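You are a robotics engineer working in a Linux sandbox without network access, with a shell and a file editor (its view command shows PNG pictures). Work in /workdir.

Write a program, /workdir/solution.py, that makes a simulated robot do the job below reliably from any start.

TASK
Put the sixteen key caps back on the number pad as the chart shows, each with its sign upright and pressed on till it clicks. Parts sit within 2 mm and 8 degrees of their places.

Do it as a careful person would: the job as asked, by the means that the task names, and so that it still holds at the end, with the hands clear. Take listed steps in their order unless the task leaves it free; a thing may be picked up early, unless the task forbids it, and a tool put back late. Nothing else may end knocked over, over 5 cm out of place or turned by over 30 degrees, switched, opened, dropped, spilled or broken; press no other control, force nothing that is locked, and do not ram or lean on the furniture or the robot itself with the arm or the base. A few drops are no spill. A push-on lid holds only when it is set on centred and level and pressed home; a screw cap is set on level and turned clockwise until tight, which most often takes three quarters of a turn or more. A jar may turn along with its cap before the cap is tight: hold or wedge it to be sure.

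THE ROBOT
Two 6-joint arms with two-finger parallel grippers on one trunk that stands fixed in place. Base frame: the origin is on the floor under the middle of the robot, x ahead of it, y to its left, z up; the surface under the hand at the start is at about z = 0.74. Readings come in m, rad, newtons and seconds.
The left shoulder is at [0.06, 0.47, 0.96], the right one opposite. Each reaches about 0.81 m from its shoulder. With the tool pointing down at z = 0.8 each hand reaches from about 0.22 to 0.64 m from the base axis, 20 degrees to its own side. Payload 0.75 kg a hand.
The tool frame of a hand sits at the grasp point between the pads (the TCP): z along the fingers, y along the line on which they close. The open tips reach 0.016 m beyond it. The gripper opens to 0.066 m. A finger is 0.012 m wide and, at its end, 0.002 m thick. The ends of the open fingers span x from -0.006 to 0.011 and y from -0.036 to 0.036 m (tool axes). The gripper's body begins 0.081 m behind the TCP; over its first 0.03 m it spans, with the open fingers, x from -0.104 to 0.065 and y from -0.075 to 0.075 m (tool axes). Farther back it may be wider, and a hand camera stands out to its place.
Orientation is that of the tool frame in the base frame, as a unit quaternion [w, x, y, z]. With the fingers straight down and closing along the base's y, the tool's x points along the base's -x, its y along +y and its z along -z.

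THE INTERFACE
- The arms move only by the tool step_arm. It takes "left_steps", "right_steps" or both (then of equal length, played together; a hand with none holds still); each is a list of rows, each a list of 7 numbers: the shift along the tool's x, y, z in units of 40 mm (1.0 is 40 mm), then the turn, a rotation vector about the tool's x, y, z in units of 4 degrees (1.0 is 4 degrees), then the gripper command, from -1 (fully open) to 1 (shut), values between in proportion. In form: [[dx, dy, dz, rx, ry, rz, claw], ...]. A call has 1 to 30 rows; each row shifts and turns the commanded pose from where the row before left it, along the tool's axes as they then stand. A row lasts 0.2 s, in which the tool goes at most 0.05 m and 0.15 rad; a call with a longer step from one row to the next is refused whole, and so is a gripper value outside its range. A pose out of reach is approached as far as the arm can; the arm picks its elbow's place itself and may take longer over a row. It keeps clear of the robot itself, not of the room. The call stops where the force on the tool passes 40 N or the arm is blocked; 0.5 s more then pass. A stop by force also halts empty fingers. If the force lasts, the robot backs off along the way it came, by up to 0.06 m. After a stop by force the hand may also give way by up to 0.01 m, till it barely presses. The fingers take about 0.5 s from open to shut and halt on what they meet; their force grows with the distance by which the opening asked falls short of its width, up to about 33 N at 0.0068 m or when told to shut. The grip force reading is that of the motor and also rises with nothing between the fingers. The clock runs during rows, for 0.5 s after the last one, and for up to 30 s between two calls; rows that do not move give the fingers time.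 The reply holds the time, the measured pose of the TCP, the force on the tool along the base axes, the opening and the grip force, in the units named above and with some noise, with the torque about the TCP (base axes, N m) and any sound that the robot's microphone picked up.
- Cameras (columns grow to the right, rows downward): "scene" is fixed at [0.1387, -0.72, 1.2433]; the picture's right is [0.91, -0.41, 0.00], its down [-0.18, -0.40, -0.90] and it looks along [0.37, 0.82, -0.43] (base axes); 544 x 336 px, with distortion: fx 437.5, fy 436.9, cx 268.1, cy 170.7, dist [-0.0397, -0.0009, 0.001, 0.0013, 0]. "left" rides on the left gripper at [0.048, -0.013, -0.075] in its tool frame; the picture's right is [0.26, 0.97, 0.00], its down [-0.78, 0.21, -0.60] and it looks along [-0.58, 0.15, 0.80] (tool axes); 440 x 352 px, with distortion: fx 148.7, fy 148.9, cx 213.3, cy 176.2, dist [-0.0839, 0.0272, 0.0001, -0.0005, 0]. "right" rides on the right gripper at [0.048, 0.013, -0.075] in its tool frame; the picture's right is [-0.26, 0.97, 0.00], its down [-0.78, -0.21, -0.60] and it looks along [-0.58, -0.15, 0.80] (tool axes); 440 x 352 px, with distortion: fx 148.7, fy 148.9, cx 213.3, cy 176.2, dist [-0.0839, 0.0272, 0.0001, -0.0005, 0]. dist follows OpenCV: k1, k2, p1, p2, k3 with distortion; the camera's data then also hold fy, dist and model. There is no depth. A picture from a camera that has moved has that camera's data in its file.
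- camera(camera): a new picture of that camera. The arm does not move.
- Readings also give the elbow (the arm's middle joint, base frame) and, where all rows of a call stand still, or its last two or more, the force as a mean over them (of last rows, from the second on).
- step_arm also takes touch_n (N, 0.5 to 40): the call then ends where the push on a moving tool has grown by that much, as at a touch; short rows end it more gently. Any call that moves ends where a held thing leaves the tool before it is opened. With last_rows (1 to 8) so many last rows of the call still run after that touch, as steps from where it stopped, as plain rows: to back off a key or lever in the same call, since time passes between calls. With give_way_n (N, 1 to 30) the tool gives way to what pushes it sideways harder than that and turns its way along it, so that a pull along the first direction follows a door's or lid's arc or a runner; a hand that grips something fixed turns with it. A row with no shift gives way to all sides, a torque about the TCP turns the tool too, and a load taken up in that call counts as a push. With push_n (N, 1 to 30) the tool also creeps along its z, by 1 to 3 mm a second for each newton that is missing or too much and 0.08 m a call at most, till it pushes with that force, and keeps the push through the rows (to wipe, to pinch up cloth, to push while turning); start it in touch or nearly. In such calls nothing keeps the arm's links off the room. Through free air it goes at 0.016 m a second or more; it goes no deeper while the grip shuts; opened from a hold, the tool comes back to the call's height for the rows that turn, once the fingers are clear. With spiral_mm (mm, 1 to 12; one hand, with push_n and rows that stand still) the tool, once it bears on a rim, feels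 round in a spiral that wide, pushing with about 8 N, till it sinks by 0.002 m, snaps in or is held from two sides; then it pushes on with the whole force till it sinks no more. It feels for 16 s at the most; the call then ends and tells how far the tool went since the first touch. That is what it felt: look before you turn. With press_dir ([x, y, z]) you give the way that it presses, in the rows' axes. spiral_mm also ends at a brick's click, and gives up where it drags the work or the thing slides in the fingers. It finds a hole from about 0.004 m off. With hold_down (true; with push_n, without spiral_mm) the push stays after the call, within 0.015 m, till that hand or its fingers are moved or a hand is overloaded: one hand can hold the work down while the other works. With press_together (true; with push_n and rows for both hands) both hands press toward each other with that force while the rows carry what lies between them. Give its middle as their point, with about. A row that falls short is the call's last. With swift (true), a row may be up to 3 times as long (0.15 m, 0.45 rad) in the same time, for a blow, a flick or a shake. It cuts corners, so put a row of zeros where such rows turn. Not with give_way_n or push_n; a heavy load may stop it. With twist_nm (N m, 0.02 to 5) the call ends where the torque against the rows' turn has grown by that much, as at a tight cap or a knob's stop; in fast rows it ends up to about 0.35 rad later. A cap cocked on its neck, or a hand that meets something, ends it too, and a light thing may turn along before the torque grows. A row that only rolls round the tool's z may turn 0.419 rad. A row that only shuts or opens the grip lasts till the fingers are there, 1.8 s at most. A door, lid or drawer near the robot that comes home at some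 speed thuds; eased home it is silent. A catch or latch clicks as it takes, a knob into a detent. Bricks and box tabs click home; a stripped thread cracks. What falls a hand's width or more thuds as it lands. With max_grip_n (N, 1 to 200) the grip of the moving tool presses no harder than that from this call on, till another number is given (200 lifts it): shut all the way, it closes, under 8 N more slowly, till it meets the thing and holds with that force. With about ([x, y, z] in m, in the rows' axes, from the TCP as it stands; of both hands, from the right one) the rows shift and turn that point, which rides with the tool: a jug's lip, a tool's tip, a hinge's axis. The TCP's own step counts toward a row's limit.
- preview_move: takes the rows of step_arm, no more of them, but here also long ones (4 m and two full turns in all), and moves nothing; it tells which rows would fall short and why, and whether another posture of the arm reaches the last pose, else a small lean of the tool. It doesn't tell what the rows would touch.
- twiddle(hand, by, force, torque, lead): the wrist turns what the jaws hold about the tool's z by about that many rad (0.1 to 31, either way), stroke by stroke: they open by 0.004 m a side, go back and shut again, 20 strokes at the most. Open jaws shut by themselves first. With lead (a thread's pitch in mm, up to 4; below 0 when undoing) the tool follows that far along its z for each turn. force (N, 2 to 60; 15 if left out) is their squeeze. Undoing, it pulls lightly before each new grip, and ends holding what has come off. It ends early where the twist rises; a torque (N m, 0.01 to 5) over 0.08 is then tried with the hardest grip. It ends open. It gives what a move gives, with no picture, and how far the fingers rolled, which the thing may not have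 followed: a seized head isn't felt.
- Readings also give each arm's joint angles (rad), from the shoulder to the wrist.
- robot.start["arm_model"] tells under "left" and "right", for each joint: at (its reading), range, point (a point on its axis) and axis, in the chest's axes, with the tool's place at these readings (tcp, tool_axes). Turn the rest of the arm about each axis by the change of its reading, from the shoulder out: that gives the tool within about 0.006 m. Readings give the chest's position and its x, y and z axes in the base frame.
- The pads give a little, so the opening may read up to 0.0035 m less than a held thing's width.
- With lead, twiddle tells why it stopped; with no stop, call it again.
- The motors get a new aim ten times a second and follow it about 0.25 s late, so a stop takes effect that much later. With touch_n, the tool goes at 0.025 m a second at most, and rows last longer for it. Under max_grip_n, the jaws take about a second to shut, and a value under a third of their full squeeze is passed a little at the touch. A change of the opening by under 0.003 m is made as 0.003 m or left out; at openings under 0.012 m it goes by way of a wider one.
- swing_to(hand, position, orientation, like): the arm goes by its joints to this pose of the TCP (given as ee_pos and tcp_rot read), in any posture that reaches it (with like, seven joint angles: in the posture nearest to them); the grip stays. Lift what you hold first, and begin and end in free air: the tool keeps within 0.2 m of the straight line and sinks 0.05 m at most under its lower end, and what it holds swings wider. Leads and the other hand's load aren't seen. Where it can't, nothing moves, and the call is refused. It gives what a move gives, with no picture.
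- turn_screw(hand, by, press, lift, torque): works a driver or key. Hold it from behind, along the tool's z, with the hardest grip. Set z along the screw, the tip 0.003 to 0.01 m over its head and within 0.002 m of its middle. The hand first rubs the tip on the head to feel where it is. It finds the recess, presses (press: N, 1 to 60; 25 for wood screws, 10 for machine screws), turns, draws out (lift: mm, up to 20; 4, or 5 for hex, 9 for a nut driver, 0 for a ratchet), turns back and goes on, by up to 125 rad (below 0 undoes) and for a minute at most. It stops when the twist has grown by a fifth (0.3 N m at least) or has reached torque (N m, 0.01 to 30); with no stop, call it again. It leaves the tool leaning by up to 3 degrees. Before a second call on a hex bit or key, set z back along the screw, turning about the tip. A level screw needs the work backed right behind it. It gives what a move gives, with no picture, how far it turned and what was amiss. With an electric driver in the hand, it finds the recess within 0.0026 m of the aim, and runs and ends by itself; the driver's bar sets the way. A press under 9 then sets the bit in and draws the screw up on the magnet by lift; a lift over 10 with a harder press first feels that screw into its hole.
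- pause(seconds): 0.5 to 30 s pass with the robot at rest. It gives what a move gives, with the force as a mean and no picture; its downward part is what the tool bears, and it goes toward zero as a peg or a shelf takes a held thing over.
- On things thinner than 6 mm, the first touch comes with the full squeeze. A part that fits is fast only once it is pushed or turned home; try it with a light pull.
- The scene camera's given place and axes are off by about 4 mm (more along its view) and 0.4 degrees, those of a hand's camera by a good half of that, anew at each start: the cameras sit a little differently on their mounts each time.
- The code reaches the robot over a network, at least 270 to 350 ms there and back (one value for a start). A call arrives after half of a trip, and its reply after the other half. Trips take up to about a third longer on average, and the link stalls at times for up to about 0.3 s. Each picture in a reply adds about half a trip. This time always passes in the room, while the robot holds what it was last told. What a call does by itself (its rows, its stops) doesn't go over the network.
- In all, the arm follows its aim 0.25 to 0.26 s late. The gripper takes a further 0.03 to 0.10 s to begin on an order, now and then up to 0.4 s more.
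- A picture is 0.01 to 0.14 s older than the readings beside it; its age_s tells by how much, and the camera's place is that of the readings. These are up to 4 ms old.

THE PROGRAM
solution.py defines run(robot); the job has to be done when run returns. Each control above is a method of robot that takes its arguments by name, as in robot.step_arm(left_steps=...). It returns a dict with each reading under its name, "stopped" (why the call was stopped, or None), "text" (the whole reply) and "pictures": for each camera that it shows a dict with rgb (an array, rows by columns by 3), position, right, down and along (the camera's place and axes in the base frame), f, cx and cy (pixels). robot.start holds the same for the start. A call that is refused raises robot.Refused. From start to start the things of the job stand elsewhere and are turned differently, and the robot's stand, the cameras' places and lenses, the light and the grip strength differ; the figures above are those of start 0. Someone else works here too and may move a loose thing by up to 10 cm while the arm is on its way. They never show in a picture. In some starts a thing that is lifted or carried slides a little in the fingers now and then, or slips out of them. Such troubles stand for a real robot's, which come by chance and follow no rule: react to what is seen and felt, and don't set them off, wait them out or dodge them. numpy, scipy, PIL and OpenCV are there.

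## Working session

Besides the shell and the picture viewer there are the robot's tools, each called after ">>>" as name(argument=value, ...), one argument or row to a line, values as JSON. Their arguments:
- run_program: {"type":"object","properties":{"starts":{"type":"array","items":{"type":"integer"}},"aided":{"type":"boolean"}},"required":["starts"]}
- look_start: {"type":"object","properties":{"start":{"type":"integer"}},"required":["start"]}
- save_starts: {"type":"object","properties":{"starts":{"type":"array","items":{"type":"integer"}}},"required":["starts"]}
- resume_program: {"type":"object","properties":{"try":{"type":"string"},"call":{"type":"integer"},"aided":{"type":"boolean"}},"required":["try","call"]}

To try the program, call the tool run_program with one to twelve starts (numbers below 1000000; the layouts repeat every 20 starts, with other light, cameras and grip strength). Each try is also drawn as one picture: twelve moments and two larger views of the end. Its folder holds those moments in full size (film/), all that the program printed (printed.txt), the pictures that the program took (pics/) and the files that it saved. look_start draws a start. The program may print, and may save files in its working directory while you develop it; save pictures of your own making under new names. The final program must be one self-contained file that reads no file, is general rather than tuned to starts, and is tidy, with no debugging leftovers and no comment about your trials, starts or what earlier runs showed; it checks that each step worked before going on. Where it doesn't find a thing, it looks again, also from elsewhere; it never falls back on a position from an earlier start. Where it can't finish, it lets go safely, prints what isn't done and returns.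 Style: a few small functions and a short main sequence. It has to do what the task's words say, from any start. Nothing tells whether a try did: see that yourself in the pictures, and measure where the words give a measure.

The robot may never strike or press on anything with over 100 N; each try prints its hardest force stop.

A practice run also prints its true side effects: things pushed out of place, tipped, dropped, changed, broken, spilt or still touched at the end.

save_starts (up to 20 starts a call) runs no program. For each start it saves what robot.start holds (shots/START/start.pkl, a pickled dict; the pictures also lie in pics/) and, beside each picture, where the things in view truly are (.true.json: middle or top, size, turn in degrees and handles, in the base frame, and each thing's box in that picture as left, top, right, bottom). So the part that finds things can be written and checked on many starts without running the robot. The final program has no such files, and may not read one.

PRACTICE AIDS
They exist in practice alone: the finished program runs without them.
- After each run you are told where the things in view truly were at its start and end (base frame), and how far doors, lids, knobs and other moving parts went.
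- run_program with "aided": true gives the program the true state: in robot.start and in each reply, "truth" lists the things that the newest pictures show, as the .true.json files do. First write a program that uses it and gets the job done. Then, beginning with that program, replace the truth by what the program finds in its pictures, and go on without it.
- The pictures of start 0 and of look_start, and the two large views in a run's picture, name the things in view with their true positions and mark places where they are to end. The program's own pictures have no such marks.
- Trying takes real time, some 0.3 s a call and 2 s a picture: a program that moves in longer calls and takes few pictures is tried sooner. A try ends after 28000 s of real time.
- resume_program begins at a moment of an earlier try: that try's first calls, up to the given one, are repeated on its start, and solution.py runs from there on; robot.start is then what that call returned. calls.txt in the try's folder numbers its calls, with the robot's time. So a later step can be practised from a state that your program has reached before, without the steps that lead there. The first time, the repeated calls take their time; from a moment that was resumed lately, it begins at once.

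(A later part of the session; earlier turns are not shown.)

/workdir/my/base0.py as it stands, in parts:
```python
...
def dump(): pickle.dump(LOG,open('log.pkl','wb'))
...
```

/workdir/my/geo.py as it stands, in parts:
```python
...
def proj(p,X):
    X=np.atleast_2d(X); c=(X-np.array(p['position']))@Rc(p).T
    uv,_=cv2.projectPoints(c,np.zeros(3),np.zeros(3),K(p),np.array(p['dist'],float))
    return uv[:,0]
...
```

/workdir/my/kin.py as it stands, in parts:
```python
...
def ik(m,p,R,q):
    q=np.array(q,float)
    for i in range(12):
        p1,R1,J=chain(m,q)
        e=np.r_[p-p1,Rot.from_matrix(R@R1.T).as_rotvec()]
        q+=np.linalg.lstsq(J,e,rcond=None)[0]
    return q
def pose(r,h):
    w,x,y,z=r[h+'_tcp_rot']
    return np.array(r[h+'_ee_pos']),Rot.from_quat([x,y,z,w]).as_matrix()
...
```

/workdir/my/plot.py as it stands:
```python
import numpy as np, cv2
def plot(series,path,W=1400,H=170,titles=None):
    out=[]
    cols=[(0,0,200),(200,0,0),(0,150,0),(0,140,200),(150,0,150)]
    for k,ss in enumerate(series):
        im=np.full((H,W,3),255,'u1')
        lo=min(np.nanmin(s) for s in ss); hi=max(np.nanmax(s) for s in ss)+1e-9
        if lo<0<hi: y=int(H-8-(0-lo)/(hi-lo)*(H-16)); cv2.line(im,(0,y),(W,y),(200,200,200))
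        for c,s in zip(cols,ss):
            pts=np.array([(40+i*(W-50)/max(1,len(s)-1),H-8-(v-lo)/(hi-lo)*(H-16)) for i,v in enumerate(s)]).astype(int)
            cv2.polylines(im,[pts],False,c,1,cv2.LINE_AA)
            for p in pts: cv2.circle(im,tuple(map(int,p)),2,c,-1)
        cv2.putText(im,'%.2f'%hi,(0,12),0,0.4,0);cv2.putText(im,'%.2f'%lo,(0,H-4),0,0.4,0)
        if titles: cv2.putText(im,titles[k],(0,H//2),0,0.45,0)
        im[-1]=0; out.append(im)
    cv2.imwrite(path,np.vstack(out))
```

View /workdir/my/a.png

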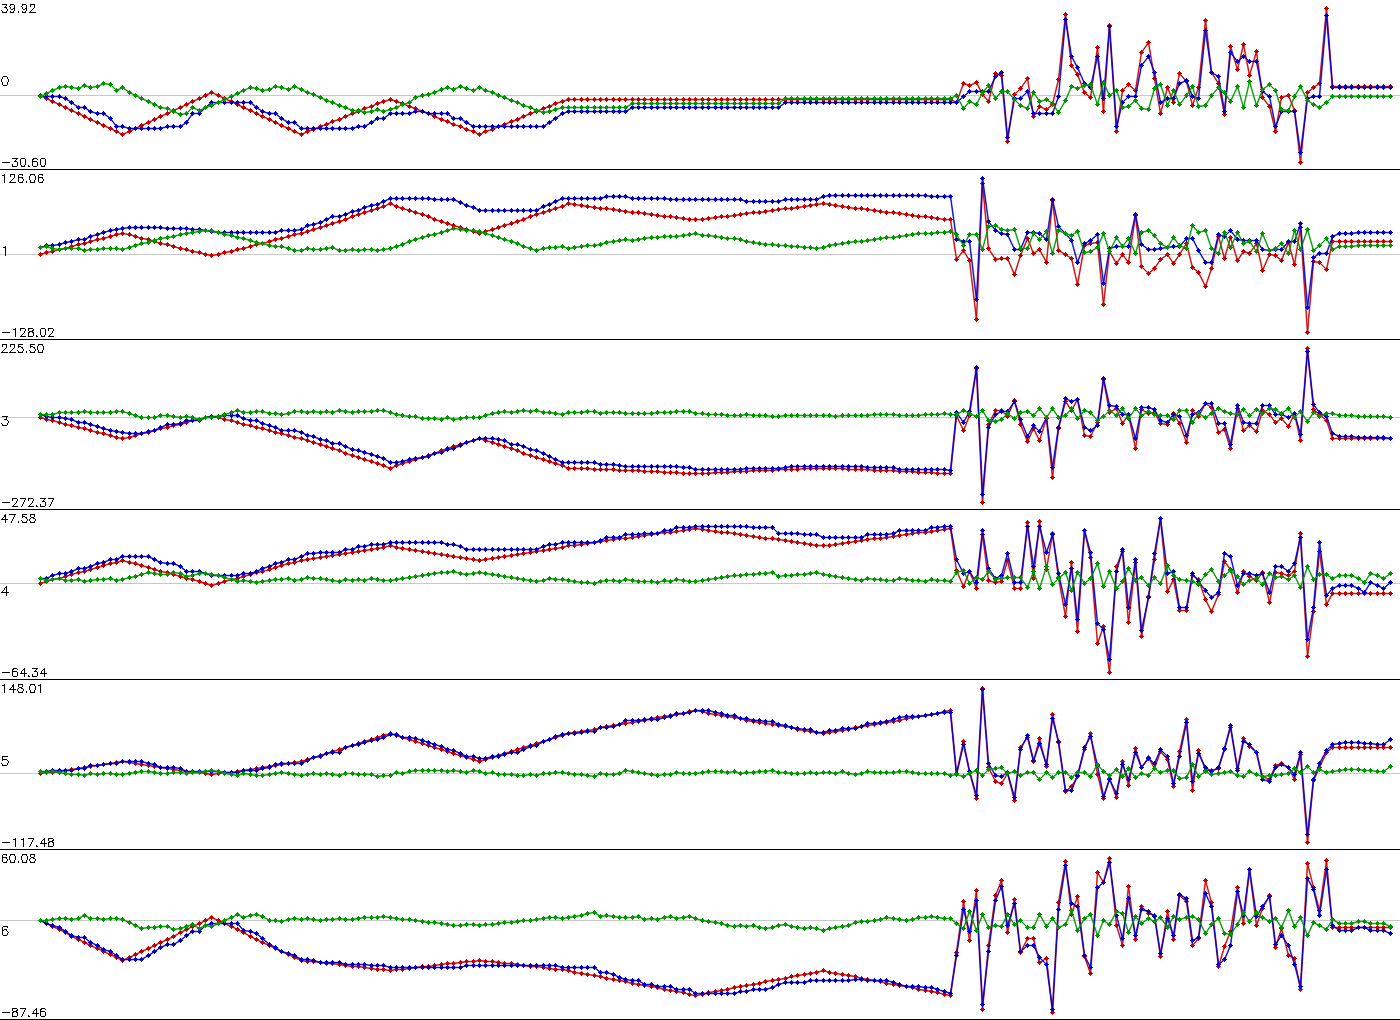

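```bash
cd /workdir; python3 -c "
import sys; sys.path.insert(0,'my')
from kin import *
from plot import *
QC,QR,PC,PR=pickle.load(open('my/q.pkl','rb'))
L=pickle.load(open('runs/004_start1/log.pkl','rb'))
m=L[0][1]['arm_model']['right']
rs=[r for t,r in L[1:] if t[0] in('mv','pause')]
Q2=np.array([ik(m,*pose(r,'right'),r['right_joint angles']) for r in rs])
s=slice(16,161)
plot([[1000*(QR[s,j]-QC[s,j])] for j in (0,1,3)]+[[1000*(PC[s,k]-PC[16,k]),1000*(PR[s,k]-PC[16,k])] for k in range(3)],'my/a.png',titles=list('013xyz'))
print(np.c_[PC-PC[16],PR-PC[16]][16:34]*1000)
print(np.c_[PC-PC[16],PR-PC[16]][-11:]*1000)
print((QR-QC)[-11:]*1000)
"
```

```text
[[  0.    0.    0.   -3.3  -5.7 -10.6]
 [  1.    0.    0.   -2.6  -4.4 -10.9]
 [  2.    0.    0.   -1.7  -3.4 -11.4]
 [  3.    0.    0.   -1.5  -3.  -10.9]
 [  4.    0.    0.   -1.5  -3.2 -11.1]
 [  5.    0.    0.   -0.5  -3.2 -11.8]
 [  6.    0.    0.    0.4  -2.9 -11.2]
 [  7.    0.    0.    1.5  -2.9 -11.9]
 [  8.    0.    0.    1.8  -2.9 -11.8]
 [  9.    0.    0.    3.   -2.8 -11.4]
 [ 10.    0.    0.    3.9  -2.7 -11.8]
 [ 11.    0.    0.    5.   -2.6 -11.3]
 [ 12.    0.    0.    6.4  -2.3 -11.8]
 [ 13.    0.    0.    7.6  -3.2 -12.3]
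 [ 14.    0.    0.    8.4  -2.9 -11.8]
 [ 13.    0.    0.    8.8  -3.1 -11.7]
 [ 12.    0.    0.    8.9  -3.1 -11.8]
 [ 11.    0.    0.    8.8  -3.2 -11.9]]
[[-13.4972  14.0821  17.8855 -17.4      7.      -3.1   ]
 [  6.7389   5.1519   8.8254   2.7      0.6     -2.6   ]
 [  6.7389   5.1519   8.8254   3.6      1.3     -2.2   ]
 [  6.7389   5.1519   8.8254   3.8      1.5     -2.1   ]
 [  6.7389   5.1519   8.8254   4.       1.6     -2.1   ]
 [  6.7389   5.1519   8.8254   4.3      1.3     -2.    ]
 [  6.7389   5.1519   8.8254   4.6      1.1     -2.1   ]
 [  6.7389   5.1519   8.8254   3.8      1.9     -2.4   ]
 [  6.7389   5.1519   8.8254   4.2      1.9     -2.3   ]
 [  6.7389   5.1519   8.8254   4.4      1.7     -2.6   ]
 [  6.7389   5.1519   8.8254   3.6      1.1     -2.1   ]]
[[-3.4008 26.3821 -0.     13.2921  6.5316  2.0761 -8.8128]
 [-0.5055  8.7956 -0.     15.2918  3.5127  4.9136  1.2463]
 [-0.5055 12.7956 -0.      8.2918  5.5127  5.9136 -2.7537]
 [-0.5055 12.7956 -0.      6.2918  5.5127  7.9136 -2.7537]
 [-0.5055 12.7956 -0.      6.2918  5.5127  7.9136 -2.7537]
 [-0.5055 14.7956 -0.      4.2918  3.5127  7.9136 -0.7537]
 [-0.5055 14.7956  0.      4.2918  0.5127  5.9136 -0.7537]
 [-0.5055 14.7956  0.      4.2918  7.5127  5.9136 -2.7537]
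 [-0.5055 14.7956  0.      4.2918  5.5127  4.9136 -2.7537]
 [-0.5055 14.7956 -0.      4.2918  3.5127  4.9136 -2.7537]
 [-0.5055 14.7956 -0.      1.2918  7.5127 12.9136 -5.7537]]
```

View /workdir/my/a.png

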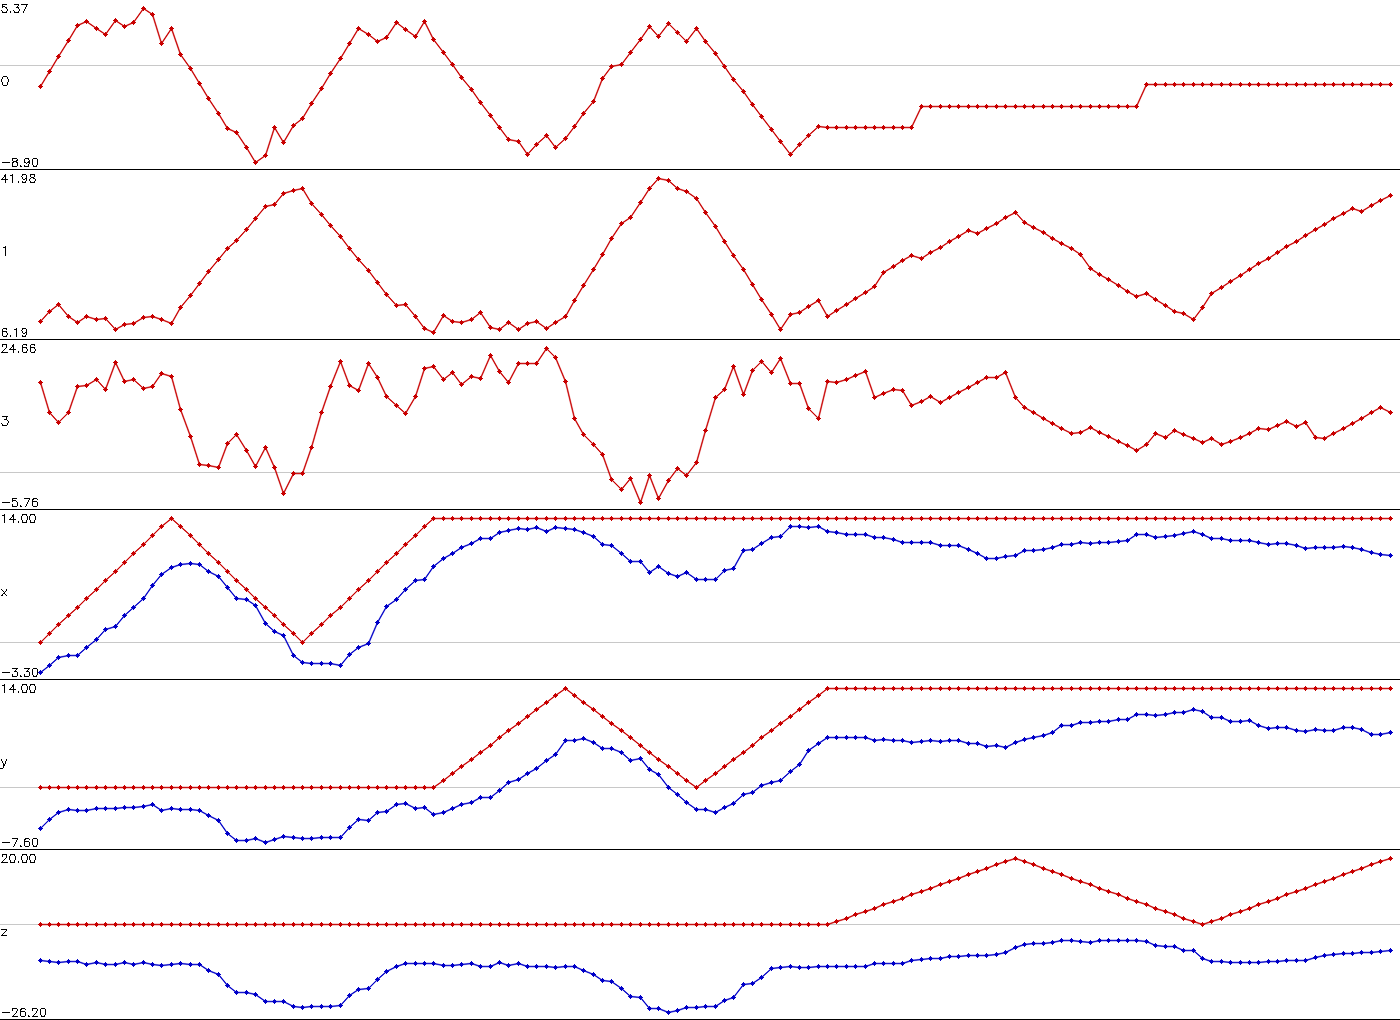

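```bash
cd /workdir; python3 -c "
import pickle, cv2, numpy as np
L=pickle.load(open('runs/004_start1/log.pkl','rb'))
P=[r['pictures']['right']['rgb'] for t,r in L[1:] if t[0]=='pic']
print(len(P))
up=lambda a,f:cv2.resize(a,None,fx=f,fy=f,interpolation=cv2.INTER_CUBIC)
a=up(P[7][0:160,110:310],4); b=up(P[13][40:200,0:200],4); c=up(P[-1][110:270,120:320],4); d=up(P[-4][110:270,120:320],4)
cv2.imwrite('my/a.png',np.vstack([np.hstack([a,b]),np.hstack([c,d])])[...,::-1])
print([(r['right_opening'],r['right_grasp_force']) for t,r in L[-12:] if t[0]=='mv'])
"
```

```text
53
[(0.05, 0.1), (0.033, 0.0), (0.0231, 0.1), (0.017, 0.2), (0.0101, 0.1), (0.0, 24.2)]
```

View /workdir/my/a.png

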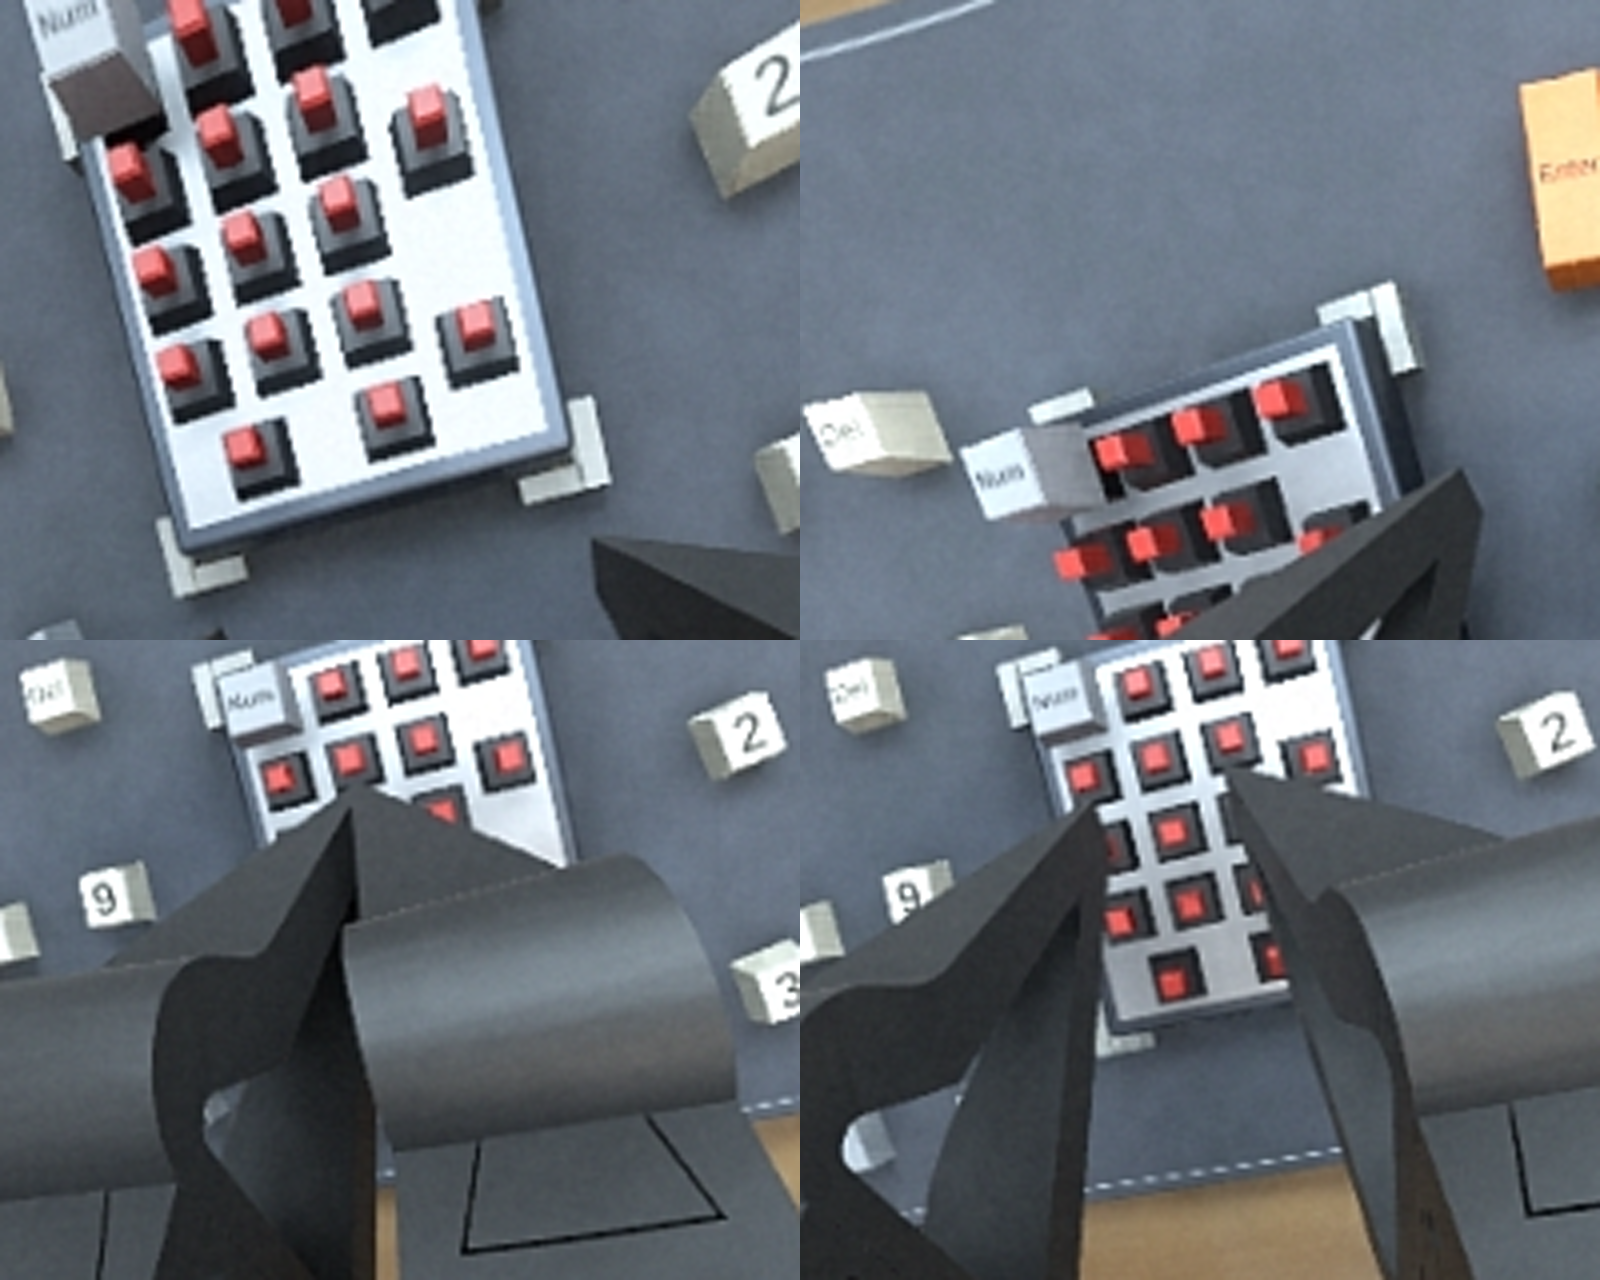

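```bash
cd /workdir; cat > my/fitdev.py <<'E'
import numpy as np, cv2, pickle
from scipy.spatial.transform import Rotation as Rot
import scipy.sparse as sp
np.set_printoptions(precision=3,suppress=True,linewidth=170)
KEYS={'Num':(0,0),'/':(0,1),'*':(0,2),'-':(0,3),'7':(1,0),'8':(1,1),'9':(1,2),'+':(1.5,3),'4':(2,0),'5':(2,1),'6':(2,2),'1':(3,0),'2':(3,1),'3':(3,2),'Enter':(3.5,3),'0':(4,.5),'Del':(4,2)}
def T(p=(0,0,0),R=np.eye(3)):
    M=np.eye(4); M[:3,:3]=R; M[:3,3]=p; return M
def dT(x): return T(x[:3],Rot.from_rotvec(x[3:6]).as_matrix())
def campose(p):
    return T(np.array(p['position'])*1000,Rot.from_matrix(np.array([p['right'],p['down'],p['along']]).T).as_matrix())
def K(p): return np.array([[p['f'],0,p['cx']],[0,p['fy'],p['cy']],[0,0,1.]])
def undist(p):
    k=K(p); h,w=p['rgb'].shape[:2]
    mx,my=cv2.initUndistortRectifyMap(k,np.array(p['dist'],float),None,k,(w,h),cv2.CV_32FC1)
    return cv2.remap(p['rgb'].astype('f4'),mx,my,cv2.INTER_CUBIC)
def frustum(x,y,z0,z1,a0,b0,a1=None,b1=None):
    a1=a0 if a1 is None else a1; b1=b0 if b1 is None else b1
    s=np.array([(1,1),(-1,1),(-1,-1),(1,-1)])/2
    lo=np.c_[s*(a0,b0)+(x,y),[z0]*4]; hi=np.c_[s*(a1,b1)+(x,y),[z1]*4]
    return [[lo[i],lo[(i+1)%4],hi[(i+1)%4],hi[i]] for i in range(4)]+[hi]
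G0=dict(pitch=19.05,cl=103,cw=84,ch=10,cl2=101,cw2=82,ch2=11,pl=96,pw=77,h0=14,h1=12,hh=16,s0=6,s1=4.5,sh=23,sh2=24,nb=18,nt=15,nz=21,nh=10,bx=57,by=47,bl=14,bw=4,bh=3)
def padmodel(g):
    F=[];lv=[]
    def add(f,l): F.extend(f); lv.extend([l]*5)
    for sx in(1,-1):
        for sy in(1,-1):
            add(frustum(sx*(g['bx']-g['bw']/2),sy*(g['by']-g['bl']/2),0,g['bh'],g['bw'],g['bl']),0)
            add(frustum(sx*(g['bx']-g['bl']/2),sy*(g['by']-g['bw']/2),0,g['bh'],g['bl'],g['bw']),0)
    add(frustum(0,0,0,g['ch'],g['cl'],g['cw']),1)
    add(frustum(0,0,g['ch'],g['ch2'],g['cl'],g['cw'],g['cl2'],g['cw2']),2)
    add(frustum(0,0,g['ch2'],g['ch2']+.01,g['pl'],g['pw']),3)
    for k,(r,c) in KEYS.items():
        x,y=(2-r)*g['pitch'],(1.5-c)*g['pitch']
        add(frustum(x,y,g['ch2'],g['hh'],g['h0'],g['h0'],g['h1'],g['h1']),4)
        if k=='Num': add(frustum(x,y,g['nz'],g['nz']+g['nh'],g['nb'],g['nb'],g['nt'],g['nt']),7)
        else:
            add(frustum(x,y,g['hh'],g['sh'],g['s0'],g['s0']),5)
            add(frustum(x,y,g['sh'],g['sh2'],g['s0'],g['s0'],g['s1'],g['s1']),6)
    return np.array(F),np.array(lv)
S=6
def labels(F,lv,M,k,roi):
    V=F@M[:3,:3].T+M[:3,3]
    n=np.cross(V[:,1]-V[:,0],V[:,2]-V[:,1]); c=V.mean(1)
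    vis=np.nonzero(((n*c).sum(1)<0)&(V[...,2].min(1)>5))[0]
    d=np.linalg.norm(c[4::5],axis=1).repeat(5)
    vis=vis[np.lexsort((-d[vis],lv[vis]))]
    uv=V@k.T; uv=uv[...,:2]/uv[...,2:]
    uv=np.round(((uv-roi[:2]+.5)*S-.5)*16).astype('i4')
    L=np.zeros((roi[3]*S,roi[2]*S),'u2')
    for i in vis: cv2.fillConvexPoly(L,uv[i],int(i+1),8,4)
    return L
def shade(L,col,sig):
    im=cv2.resize(col[L],None,fx=1/S,fy=1/S,interpolation=cv2.INTER_AREA)
    return cv2.GaussianBlur(im,(0,0),sig)
def colours(L,im,w,n,sig,it=4):
    up=lambda a:cv2.resize(a,None,fx=S,fy=S,interpolation=cv2.INTER_NEAREST).ravel()
    Lf=L.ravel(); W=up(w); cnt=np.bincount(Lf,W,n+1)+1e-3
    col=np.zeros((n+1,3),'f4'); res=im
    for i in range(it):
        col+=np.stack([np.bincount(Lf,W*up(res[...,c]),n+1)/cnt for c in range(3)],1).astype('f4')
        res=im-shade(L,col,sig)
    return col
def hp(r,w,s=3):
    return r-cv2.GaussianBlur(r*w[...,None],(0,0),s)/(cv2.GaussianBlur(w,(0,0),s)[...,None]+1e-3)
def fingermask(p,tool,opening,shape,grow=2):
    M=np.linalg.inv(campose(p))@tool; m=np.zeros(shape,'u1')
    for s in(1,-1):
        P=np.array([(5.5,0,16.5),(-5.5,0,16.5),(5.5,3,16.5),(-5.5,3,16.5),(30,0,-40),(30,28,-40),(-30,0,-40),(-30,28,-40),(25,0,-60),(25,40,-60),(-30,40,-60),(-30,0,-60)],float)
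        P[:,1]=s*(P[:,1]+opening/2)
        uv=(P@M[:3,:3].T+M[:3,3])@K(p).T; uv=uv[:,:2]/uv[:,2:]
        cv2.fillConvexPoly(m,cv2.convexHull(uv.astype('i4')),1)
    return cv2.dilate(m,np.ones((2*grow+1,)*2,'u1'))
def toolpose(r,h):
    w,x,y,z=r[h+'_tcp_rot']
    return T(np.array(r[h+'_ee_pos'])*1000,Rot.from_quat([x,y,z,w]).as_matrix())
def stems(p):
    im=undist(p); red=(im[...,0]-np.maximum(im[...,1],im[...,2])>45)&(im[...,1]-im[...,2]<22)
    n,l,st,c=cv2.connectedComponentsWithStats(red.astype('u1'))
    return c[1:][st[1:,4]>8]
E
python3 -c "
import sys; sys.path.insert(0,'my')
from fitdev import *
L=pickle.load(open('runs/004_start1/log.pkl','rb'))
V=[];last=None
for t,r in L[1:]:
    if t[0]=='pic': V.append((r['pictures']['right'],last))
    else: last=r
F,lv=padmodel(G0); out=[]
for i in (1,7,-4,-1):
    p,r=V[i]; im=undist(p).clip(0,255).astype('u1')
    M=np.linalg.inv(campose(p))@T((520,-45,748))
    Lb=labels(F,lv,M,K(p),np.array([0,0,440,352]))
    big=cv2.resize(im,None,fx=2,fy=2); Ls=Lb[1::3,1::3].astype(int)
    big[1:,1:][(Ls[1:,1:]!=Ls[:-1,1:])|(Ls[1:,1:]!=Ls[1:,:-1])]=(0,255,0)
    m=fingermask(p,toolpose(r,'right'),r['right_opening']*1000,(352,440))
    cv2.drawContours(big,[c*2 for c in cv2.findContours(m,0,1)[0]],-1,(255,255,0))
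    out.append(big[:560,40:840])
cv2.imwrite('my/a.png',np.vstack([np.hstack(out[:2]),np.hstack(out[2:])])[...,::-1])
print([k for k in L[2][1]])
"
```

```text
['stopped', 'text', 'taken', 'pictures']
```

View /workdir/my/a.png

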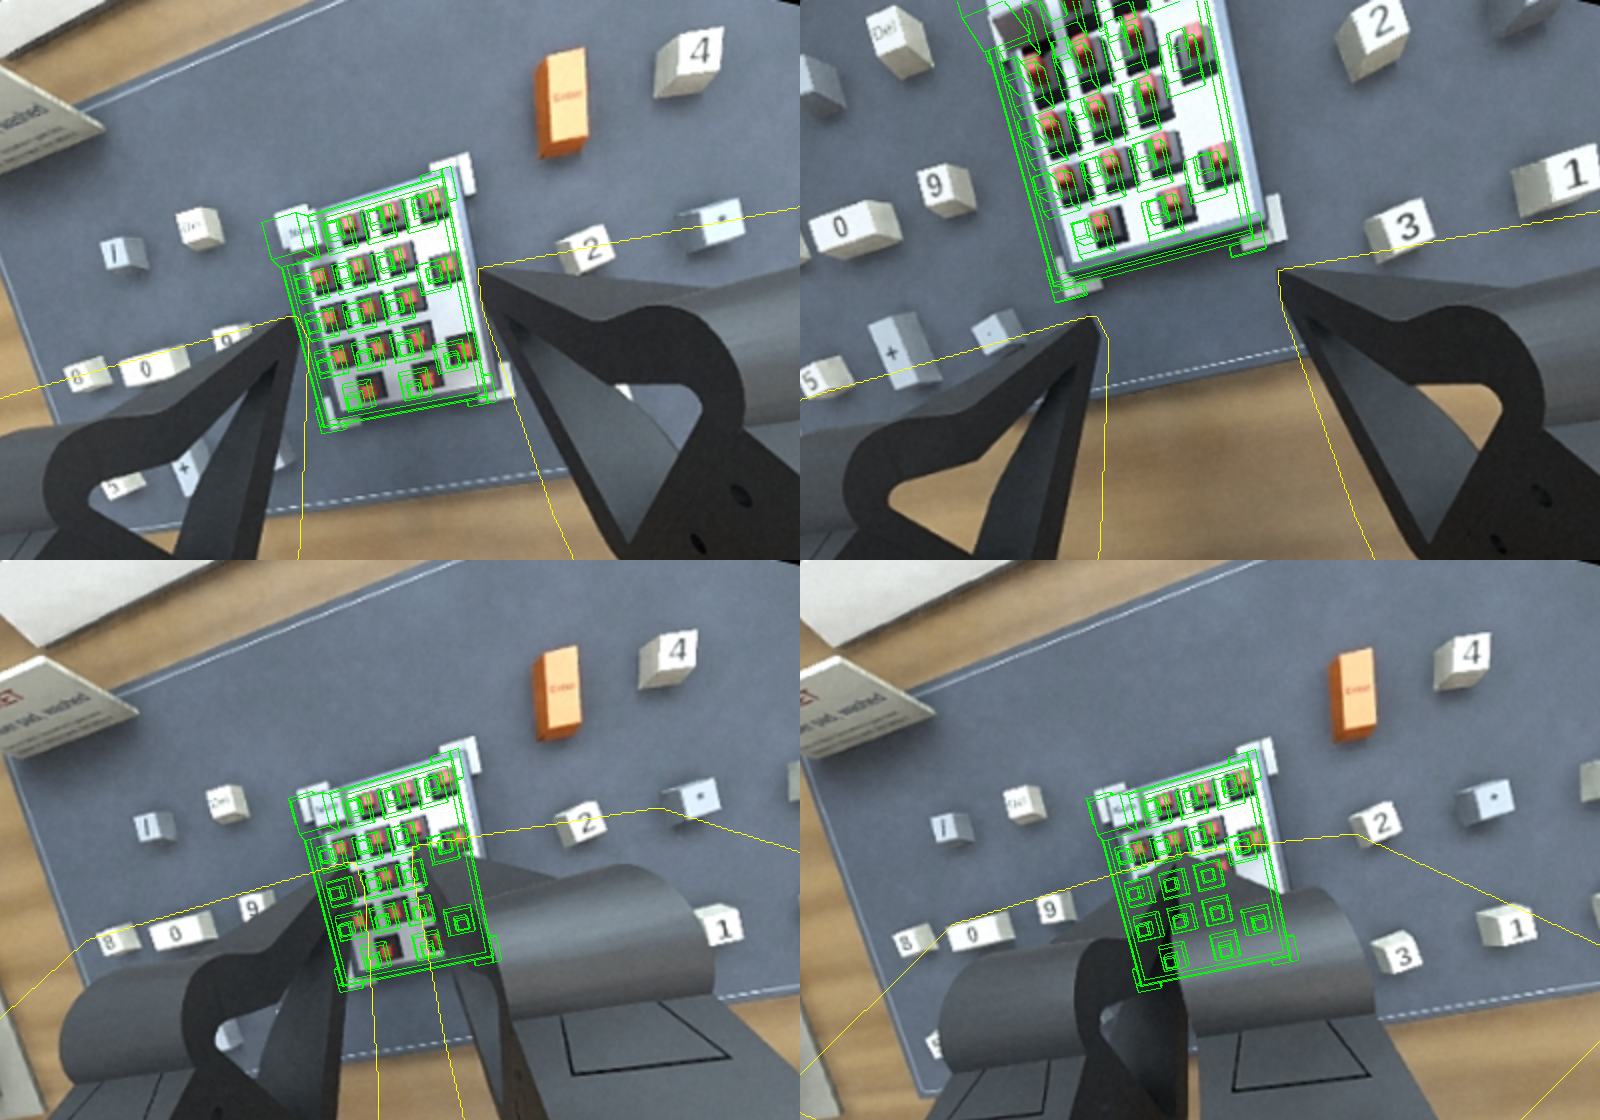

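```bash
cd /workdir; cat > my/calib1.py <<'E'
import sys,time; sys.path.insert(0,'my')
from fitdev import *
import fitdev
def fingermask(p,tool,opening,shape,grow=3):
    M=np.linalg.inv(campose(p))@tool; m=np.zeros(shape,'u1')
    for s in(1,-1):
      for P in ([(5.5,0,16.5),(-5.5,0,16.5),(5.5,3,16.5),(-5.5,3,16.5),(20,0,-35),(20,22,-35),(-30,0,-40),(-30,28,-40)],[(24,0,-45),(24,26,-45),(20,0,-35),(20,22,-35),(25,0,-60),(25,40,-60),(-30,40,-60),(-30,0,-60)]):
        P=np.array(P,float);P[:,1]=s*(P[:,1]+opening/2)
        uv=(P@M[:3,:3].T+M[:3,3])@K(p).T; uv=uv[:,:2]/uv[:,2:]
        cv2.fillConvexPoly(m,cv2.convexHull(uv.astype('i4')),1)
    return cv2.dilate(m,np.ones((2*grow+1,)*2,'u1'))
def views(path):
    L=pickle.load(open(path,'rb')); V=[]
    for t,r in L[1:]:
        if t[0]=='pic': V.append((r['pictures']['right'],last,t))
        else: last=r
    return V
class View:
    def __init__(s,p,r,g,M=None):
        s.p=p;s.k=K(p); im=undist(p)
        ok=1-fingermask(p,toolpose(r,'right'),r['right_opening']*1000,(352,440))
        P=np.array([((2-a)*19.05,(1.5-b)*19.05,g['sh2']) for k,(a,b) in KEYS.items() if k!='Num'])
        if M is None:
            M=np.linalg.inv(campose(p))@T((520,-51,748)); c=stems(p)
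            c=c[ok[c[:,1].astype(int),c[:,0].astype(int)]>0]
            for it in range(4):
                uv=(P@M[:3,:3].T+M[:3,3])@s.k.T; uv=uv[:,:2]/uv[:,2:]
                D=np.linalg.norm(uv[None]-c[:,None],axis=2); j=D.argmin(1); good=D.min(1)<(12 if it<2 else 5)
                d=np.median((c-uv[j])[good],0); M[:2,3]+=d*M[2,3]/148.7
        s.M=M
        B=np.array([(x,y,z) for x in(-62,62) for y in(-52,52) for z in (0,20)])
        uv=(B@M[:3,:3].T+M[:3,3])@s.k.T; uv=uv[:,:2]/uv[:,2:]
        h=np.zeros_like(ok); cv2.fillConvexPoly(h,cv2.convexHull(uv.astype('i4')),1); ok=ok*h
        s.roi=np.array(cv2.boundingRect(ok)); x,y,w,h=s.roi
        s.im=im[y:y+h,x:x+w]; s.w=ok[y:y+h,x:x+w].astype('f4')
    def lin(s,g,names,sig):
        F,lv=padmodel(g); L=labels(F,lv,s.M,s.k,s.roi); col=colours(L,s.im,s.w,len(F),sig)
        r=hp(s.im-shade(L,col,sig),s.w); s.syn=shade(L,col,sig); s.r=r
        w=(s.w/np.sqrt(1+(r**2).sum(2)/900))[...,None]
        f=lambda F,M:shade(labels(F,lv,M,s.k,s.roi),col,sig)
        J=[]
        for i,h in enumerate((.25,.25,.5,.008,.008,.005)):
            d=np.zeros(6);d[i]=h
            J.append((f(F,s.M@dT(d))-f(F,s.M@dT(-d)))/2/h)
        for n in names:
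            h=.1 if n=='pitch' else .3
            J.append((f(padmodel({**g,n:g[n]+h})[0],s.M)-f(padmodel({**g,n:g[n]-h})[0],s.M))/2/h)
        J=np.array([(hp(j,s.w)*w).ravel() for j in J]).astype(float)
        return J@J.T,J@(r*w).ravel(),np.sqrt(((r*s.w[...,None])**2).sum()/s.w.sum()/3)
if __name__=='__main__':
    V=views('runs/004_start1/log.pkl'); g=dict(G0); sig=0.7
    vs=[View(*V[i][:2],g) for i in (1,2,3,4,5,6,7,8,10,13)]
    names=[n for n in g if n not in('pitch','nh')]
    for it in range(14):
        nm=names if it>=3 else []
        n=len(nm); H=np.zeros((6*len(vs)+n,)*2); b=np.zeros(len(H)); e=[]
        for i,v in enumerate(vs):
            h,bb,ee=v.lin(g,nm,sig); ix=np.r_[6*i:6*i+6,len(H)-n:len(H)]
            H[np.ix_(ix,ix)]+=h; b[ix]+=bb; e.append(ee)
        x=np.linalg.solve(H+np.eye(len(H))*3000,b)*1.3
        for i,v in enumerate(vs): v.M=v.M@dT(x[6*i:6*i+6])
        for k,d in zip(nm,x[len(H)-n:]): g[k]+=np.clip(d,-1,1)
        print(np.round(e,1),flush=True)
    print({k:round(float(v),2) for k,v in g.items()})
    pickle.dump(g,open('my/g.pkl','wb'))
    for v in vs:
        W=campose(v.p)@v.M; print(W[:3,3],np.degrees(Rot.from_matrix(W[:3,:3]).as_rotvec()))
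    out=[np.hstack([cv2.resize(a.clip(0,255).astype('u1'),(500,500),interpolation=cv2.INTER_CUBIC) for a in (v.im,v.syn,128+2*v.r*v.w[...,None])]) for v in (vs[0],vs[6])]
    cv2.imwrite('my/a.png',np.vstack(out)[...,::-1])
E
time python3 my/calib1.py
```

```text
[21.5 23.3 28.4 28.  27.3 31.3 31.7 32.8 25.6 24.3]
[20.5 22.2 27.5 26.6 26.9 31.3 31.4 32.4 24.2 24. ]
[19.9 21.4 26.4 25.2 26.4 31.3 31.2 32.  22.5 23.7]
[19.5 20.5 25.4 23.9 26.1 31.3 30.9 31.3 20.6 23.5]
[18.5 18.7 23.3 21.6 24.8 31.  29.9 29.3 18.3 23.1]
[17.6 17.1 21.4 19.6 23.5 30.6 28.8 27.3 16.4 22.8]
[16.5 15.9 19.7 17.9 22.2 30.3 27.7 25.5 15.1 22.6]
[15.7 15.  18.3 16.6 21.  30.2 26.7 24.1 14.3 22.5]
[15.3 14.5 17.2 15.7 20.1 30.  25.7 22.4 13.8 22.4]
[15.  14.1 16.3 15.  19.3 29.9 24.7 20.6 13.5 22.2]
[14.7 13.9 15.6 14.4 18.3 29.8 23.6 18.9 13.2 21.9]
[14.4 13.8 15.  13.8 17.1 29.8 22.1 17.3 12.7 21.4]
[14.2 13.7 14.4 13.2 15.3 29.8 19.5 16.1 12.2 20.9]
[14.1 13.6 14.  12.7 13.5 29.8 16.3 15.3 11.9 20.7]
{'pitch': 19.05, 'cl': 103.29, 'cw': 84.59, 'ch': 10.25, 'cl2': 103.04, 'cw2': 83.25, 'ch2': 10.36, 'pl': 95.25, 'pw': 76.43, 'h0': 13.78, 'h1': 11.75, 'hh': 14.0, 's0': 5.88, 's1': 4.6, 'sh': 21.55, 'sh2': 21.83, 'nb': 18.01, 'nt': 14.31, 'nz': 17.09, 'nh': 10.0, 'bx': 59.1, 'by': 49.66, 'bl': 18.28, 'bw': 5.04, 'bh': 2.26}
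[522.151 -52.147 746.436] [-1.475  0.311  0.138]
[521.501 -52.089 746.213] [-1.454  0.378  0.271]
[522.569 -51.669 745.881] [-1.329  0.538  0.179]
[522.606 -52.084 746.616] [-1.148  0.5    0.17 ]
[522.408 -51.718 744.957] [-1.261  0.344  0.225]
[518.779 -56.232 748.316] [0.39  0.776 0.327]
[522.959 -51.544 746.291] [-1.253  0.147  0.097]
[522.374 -51.463 747.258] [-1.019  0.344  0.213]
[519.441 -50.687 746.16 ] [-1.028  0.65   0.557]
[521.84  -54.752 745.69 ] [1.234 0.786 1.063]
real	5m38.393s
user	5m42.261s
sys	0m4.106s
```

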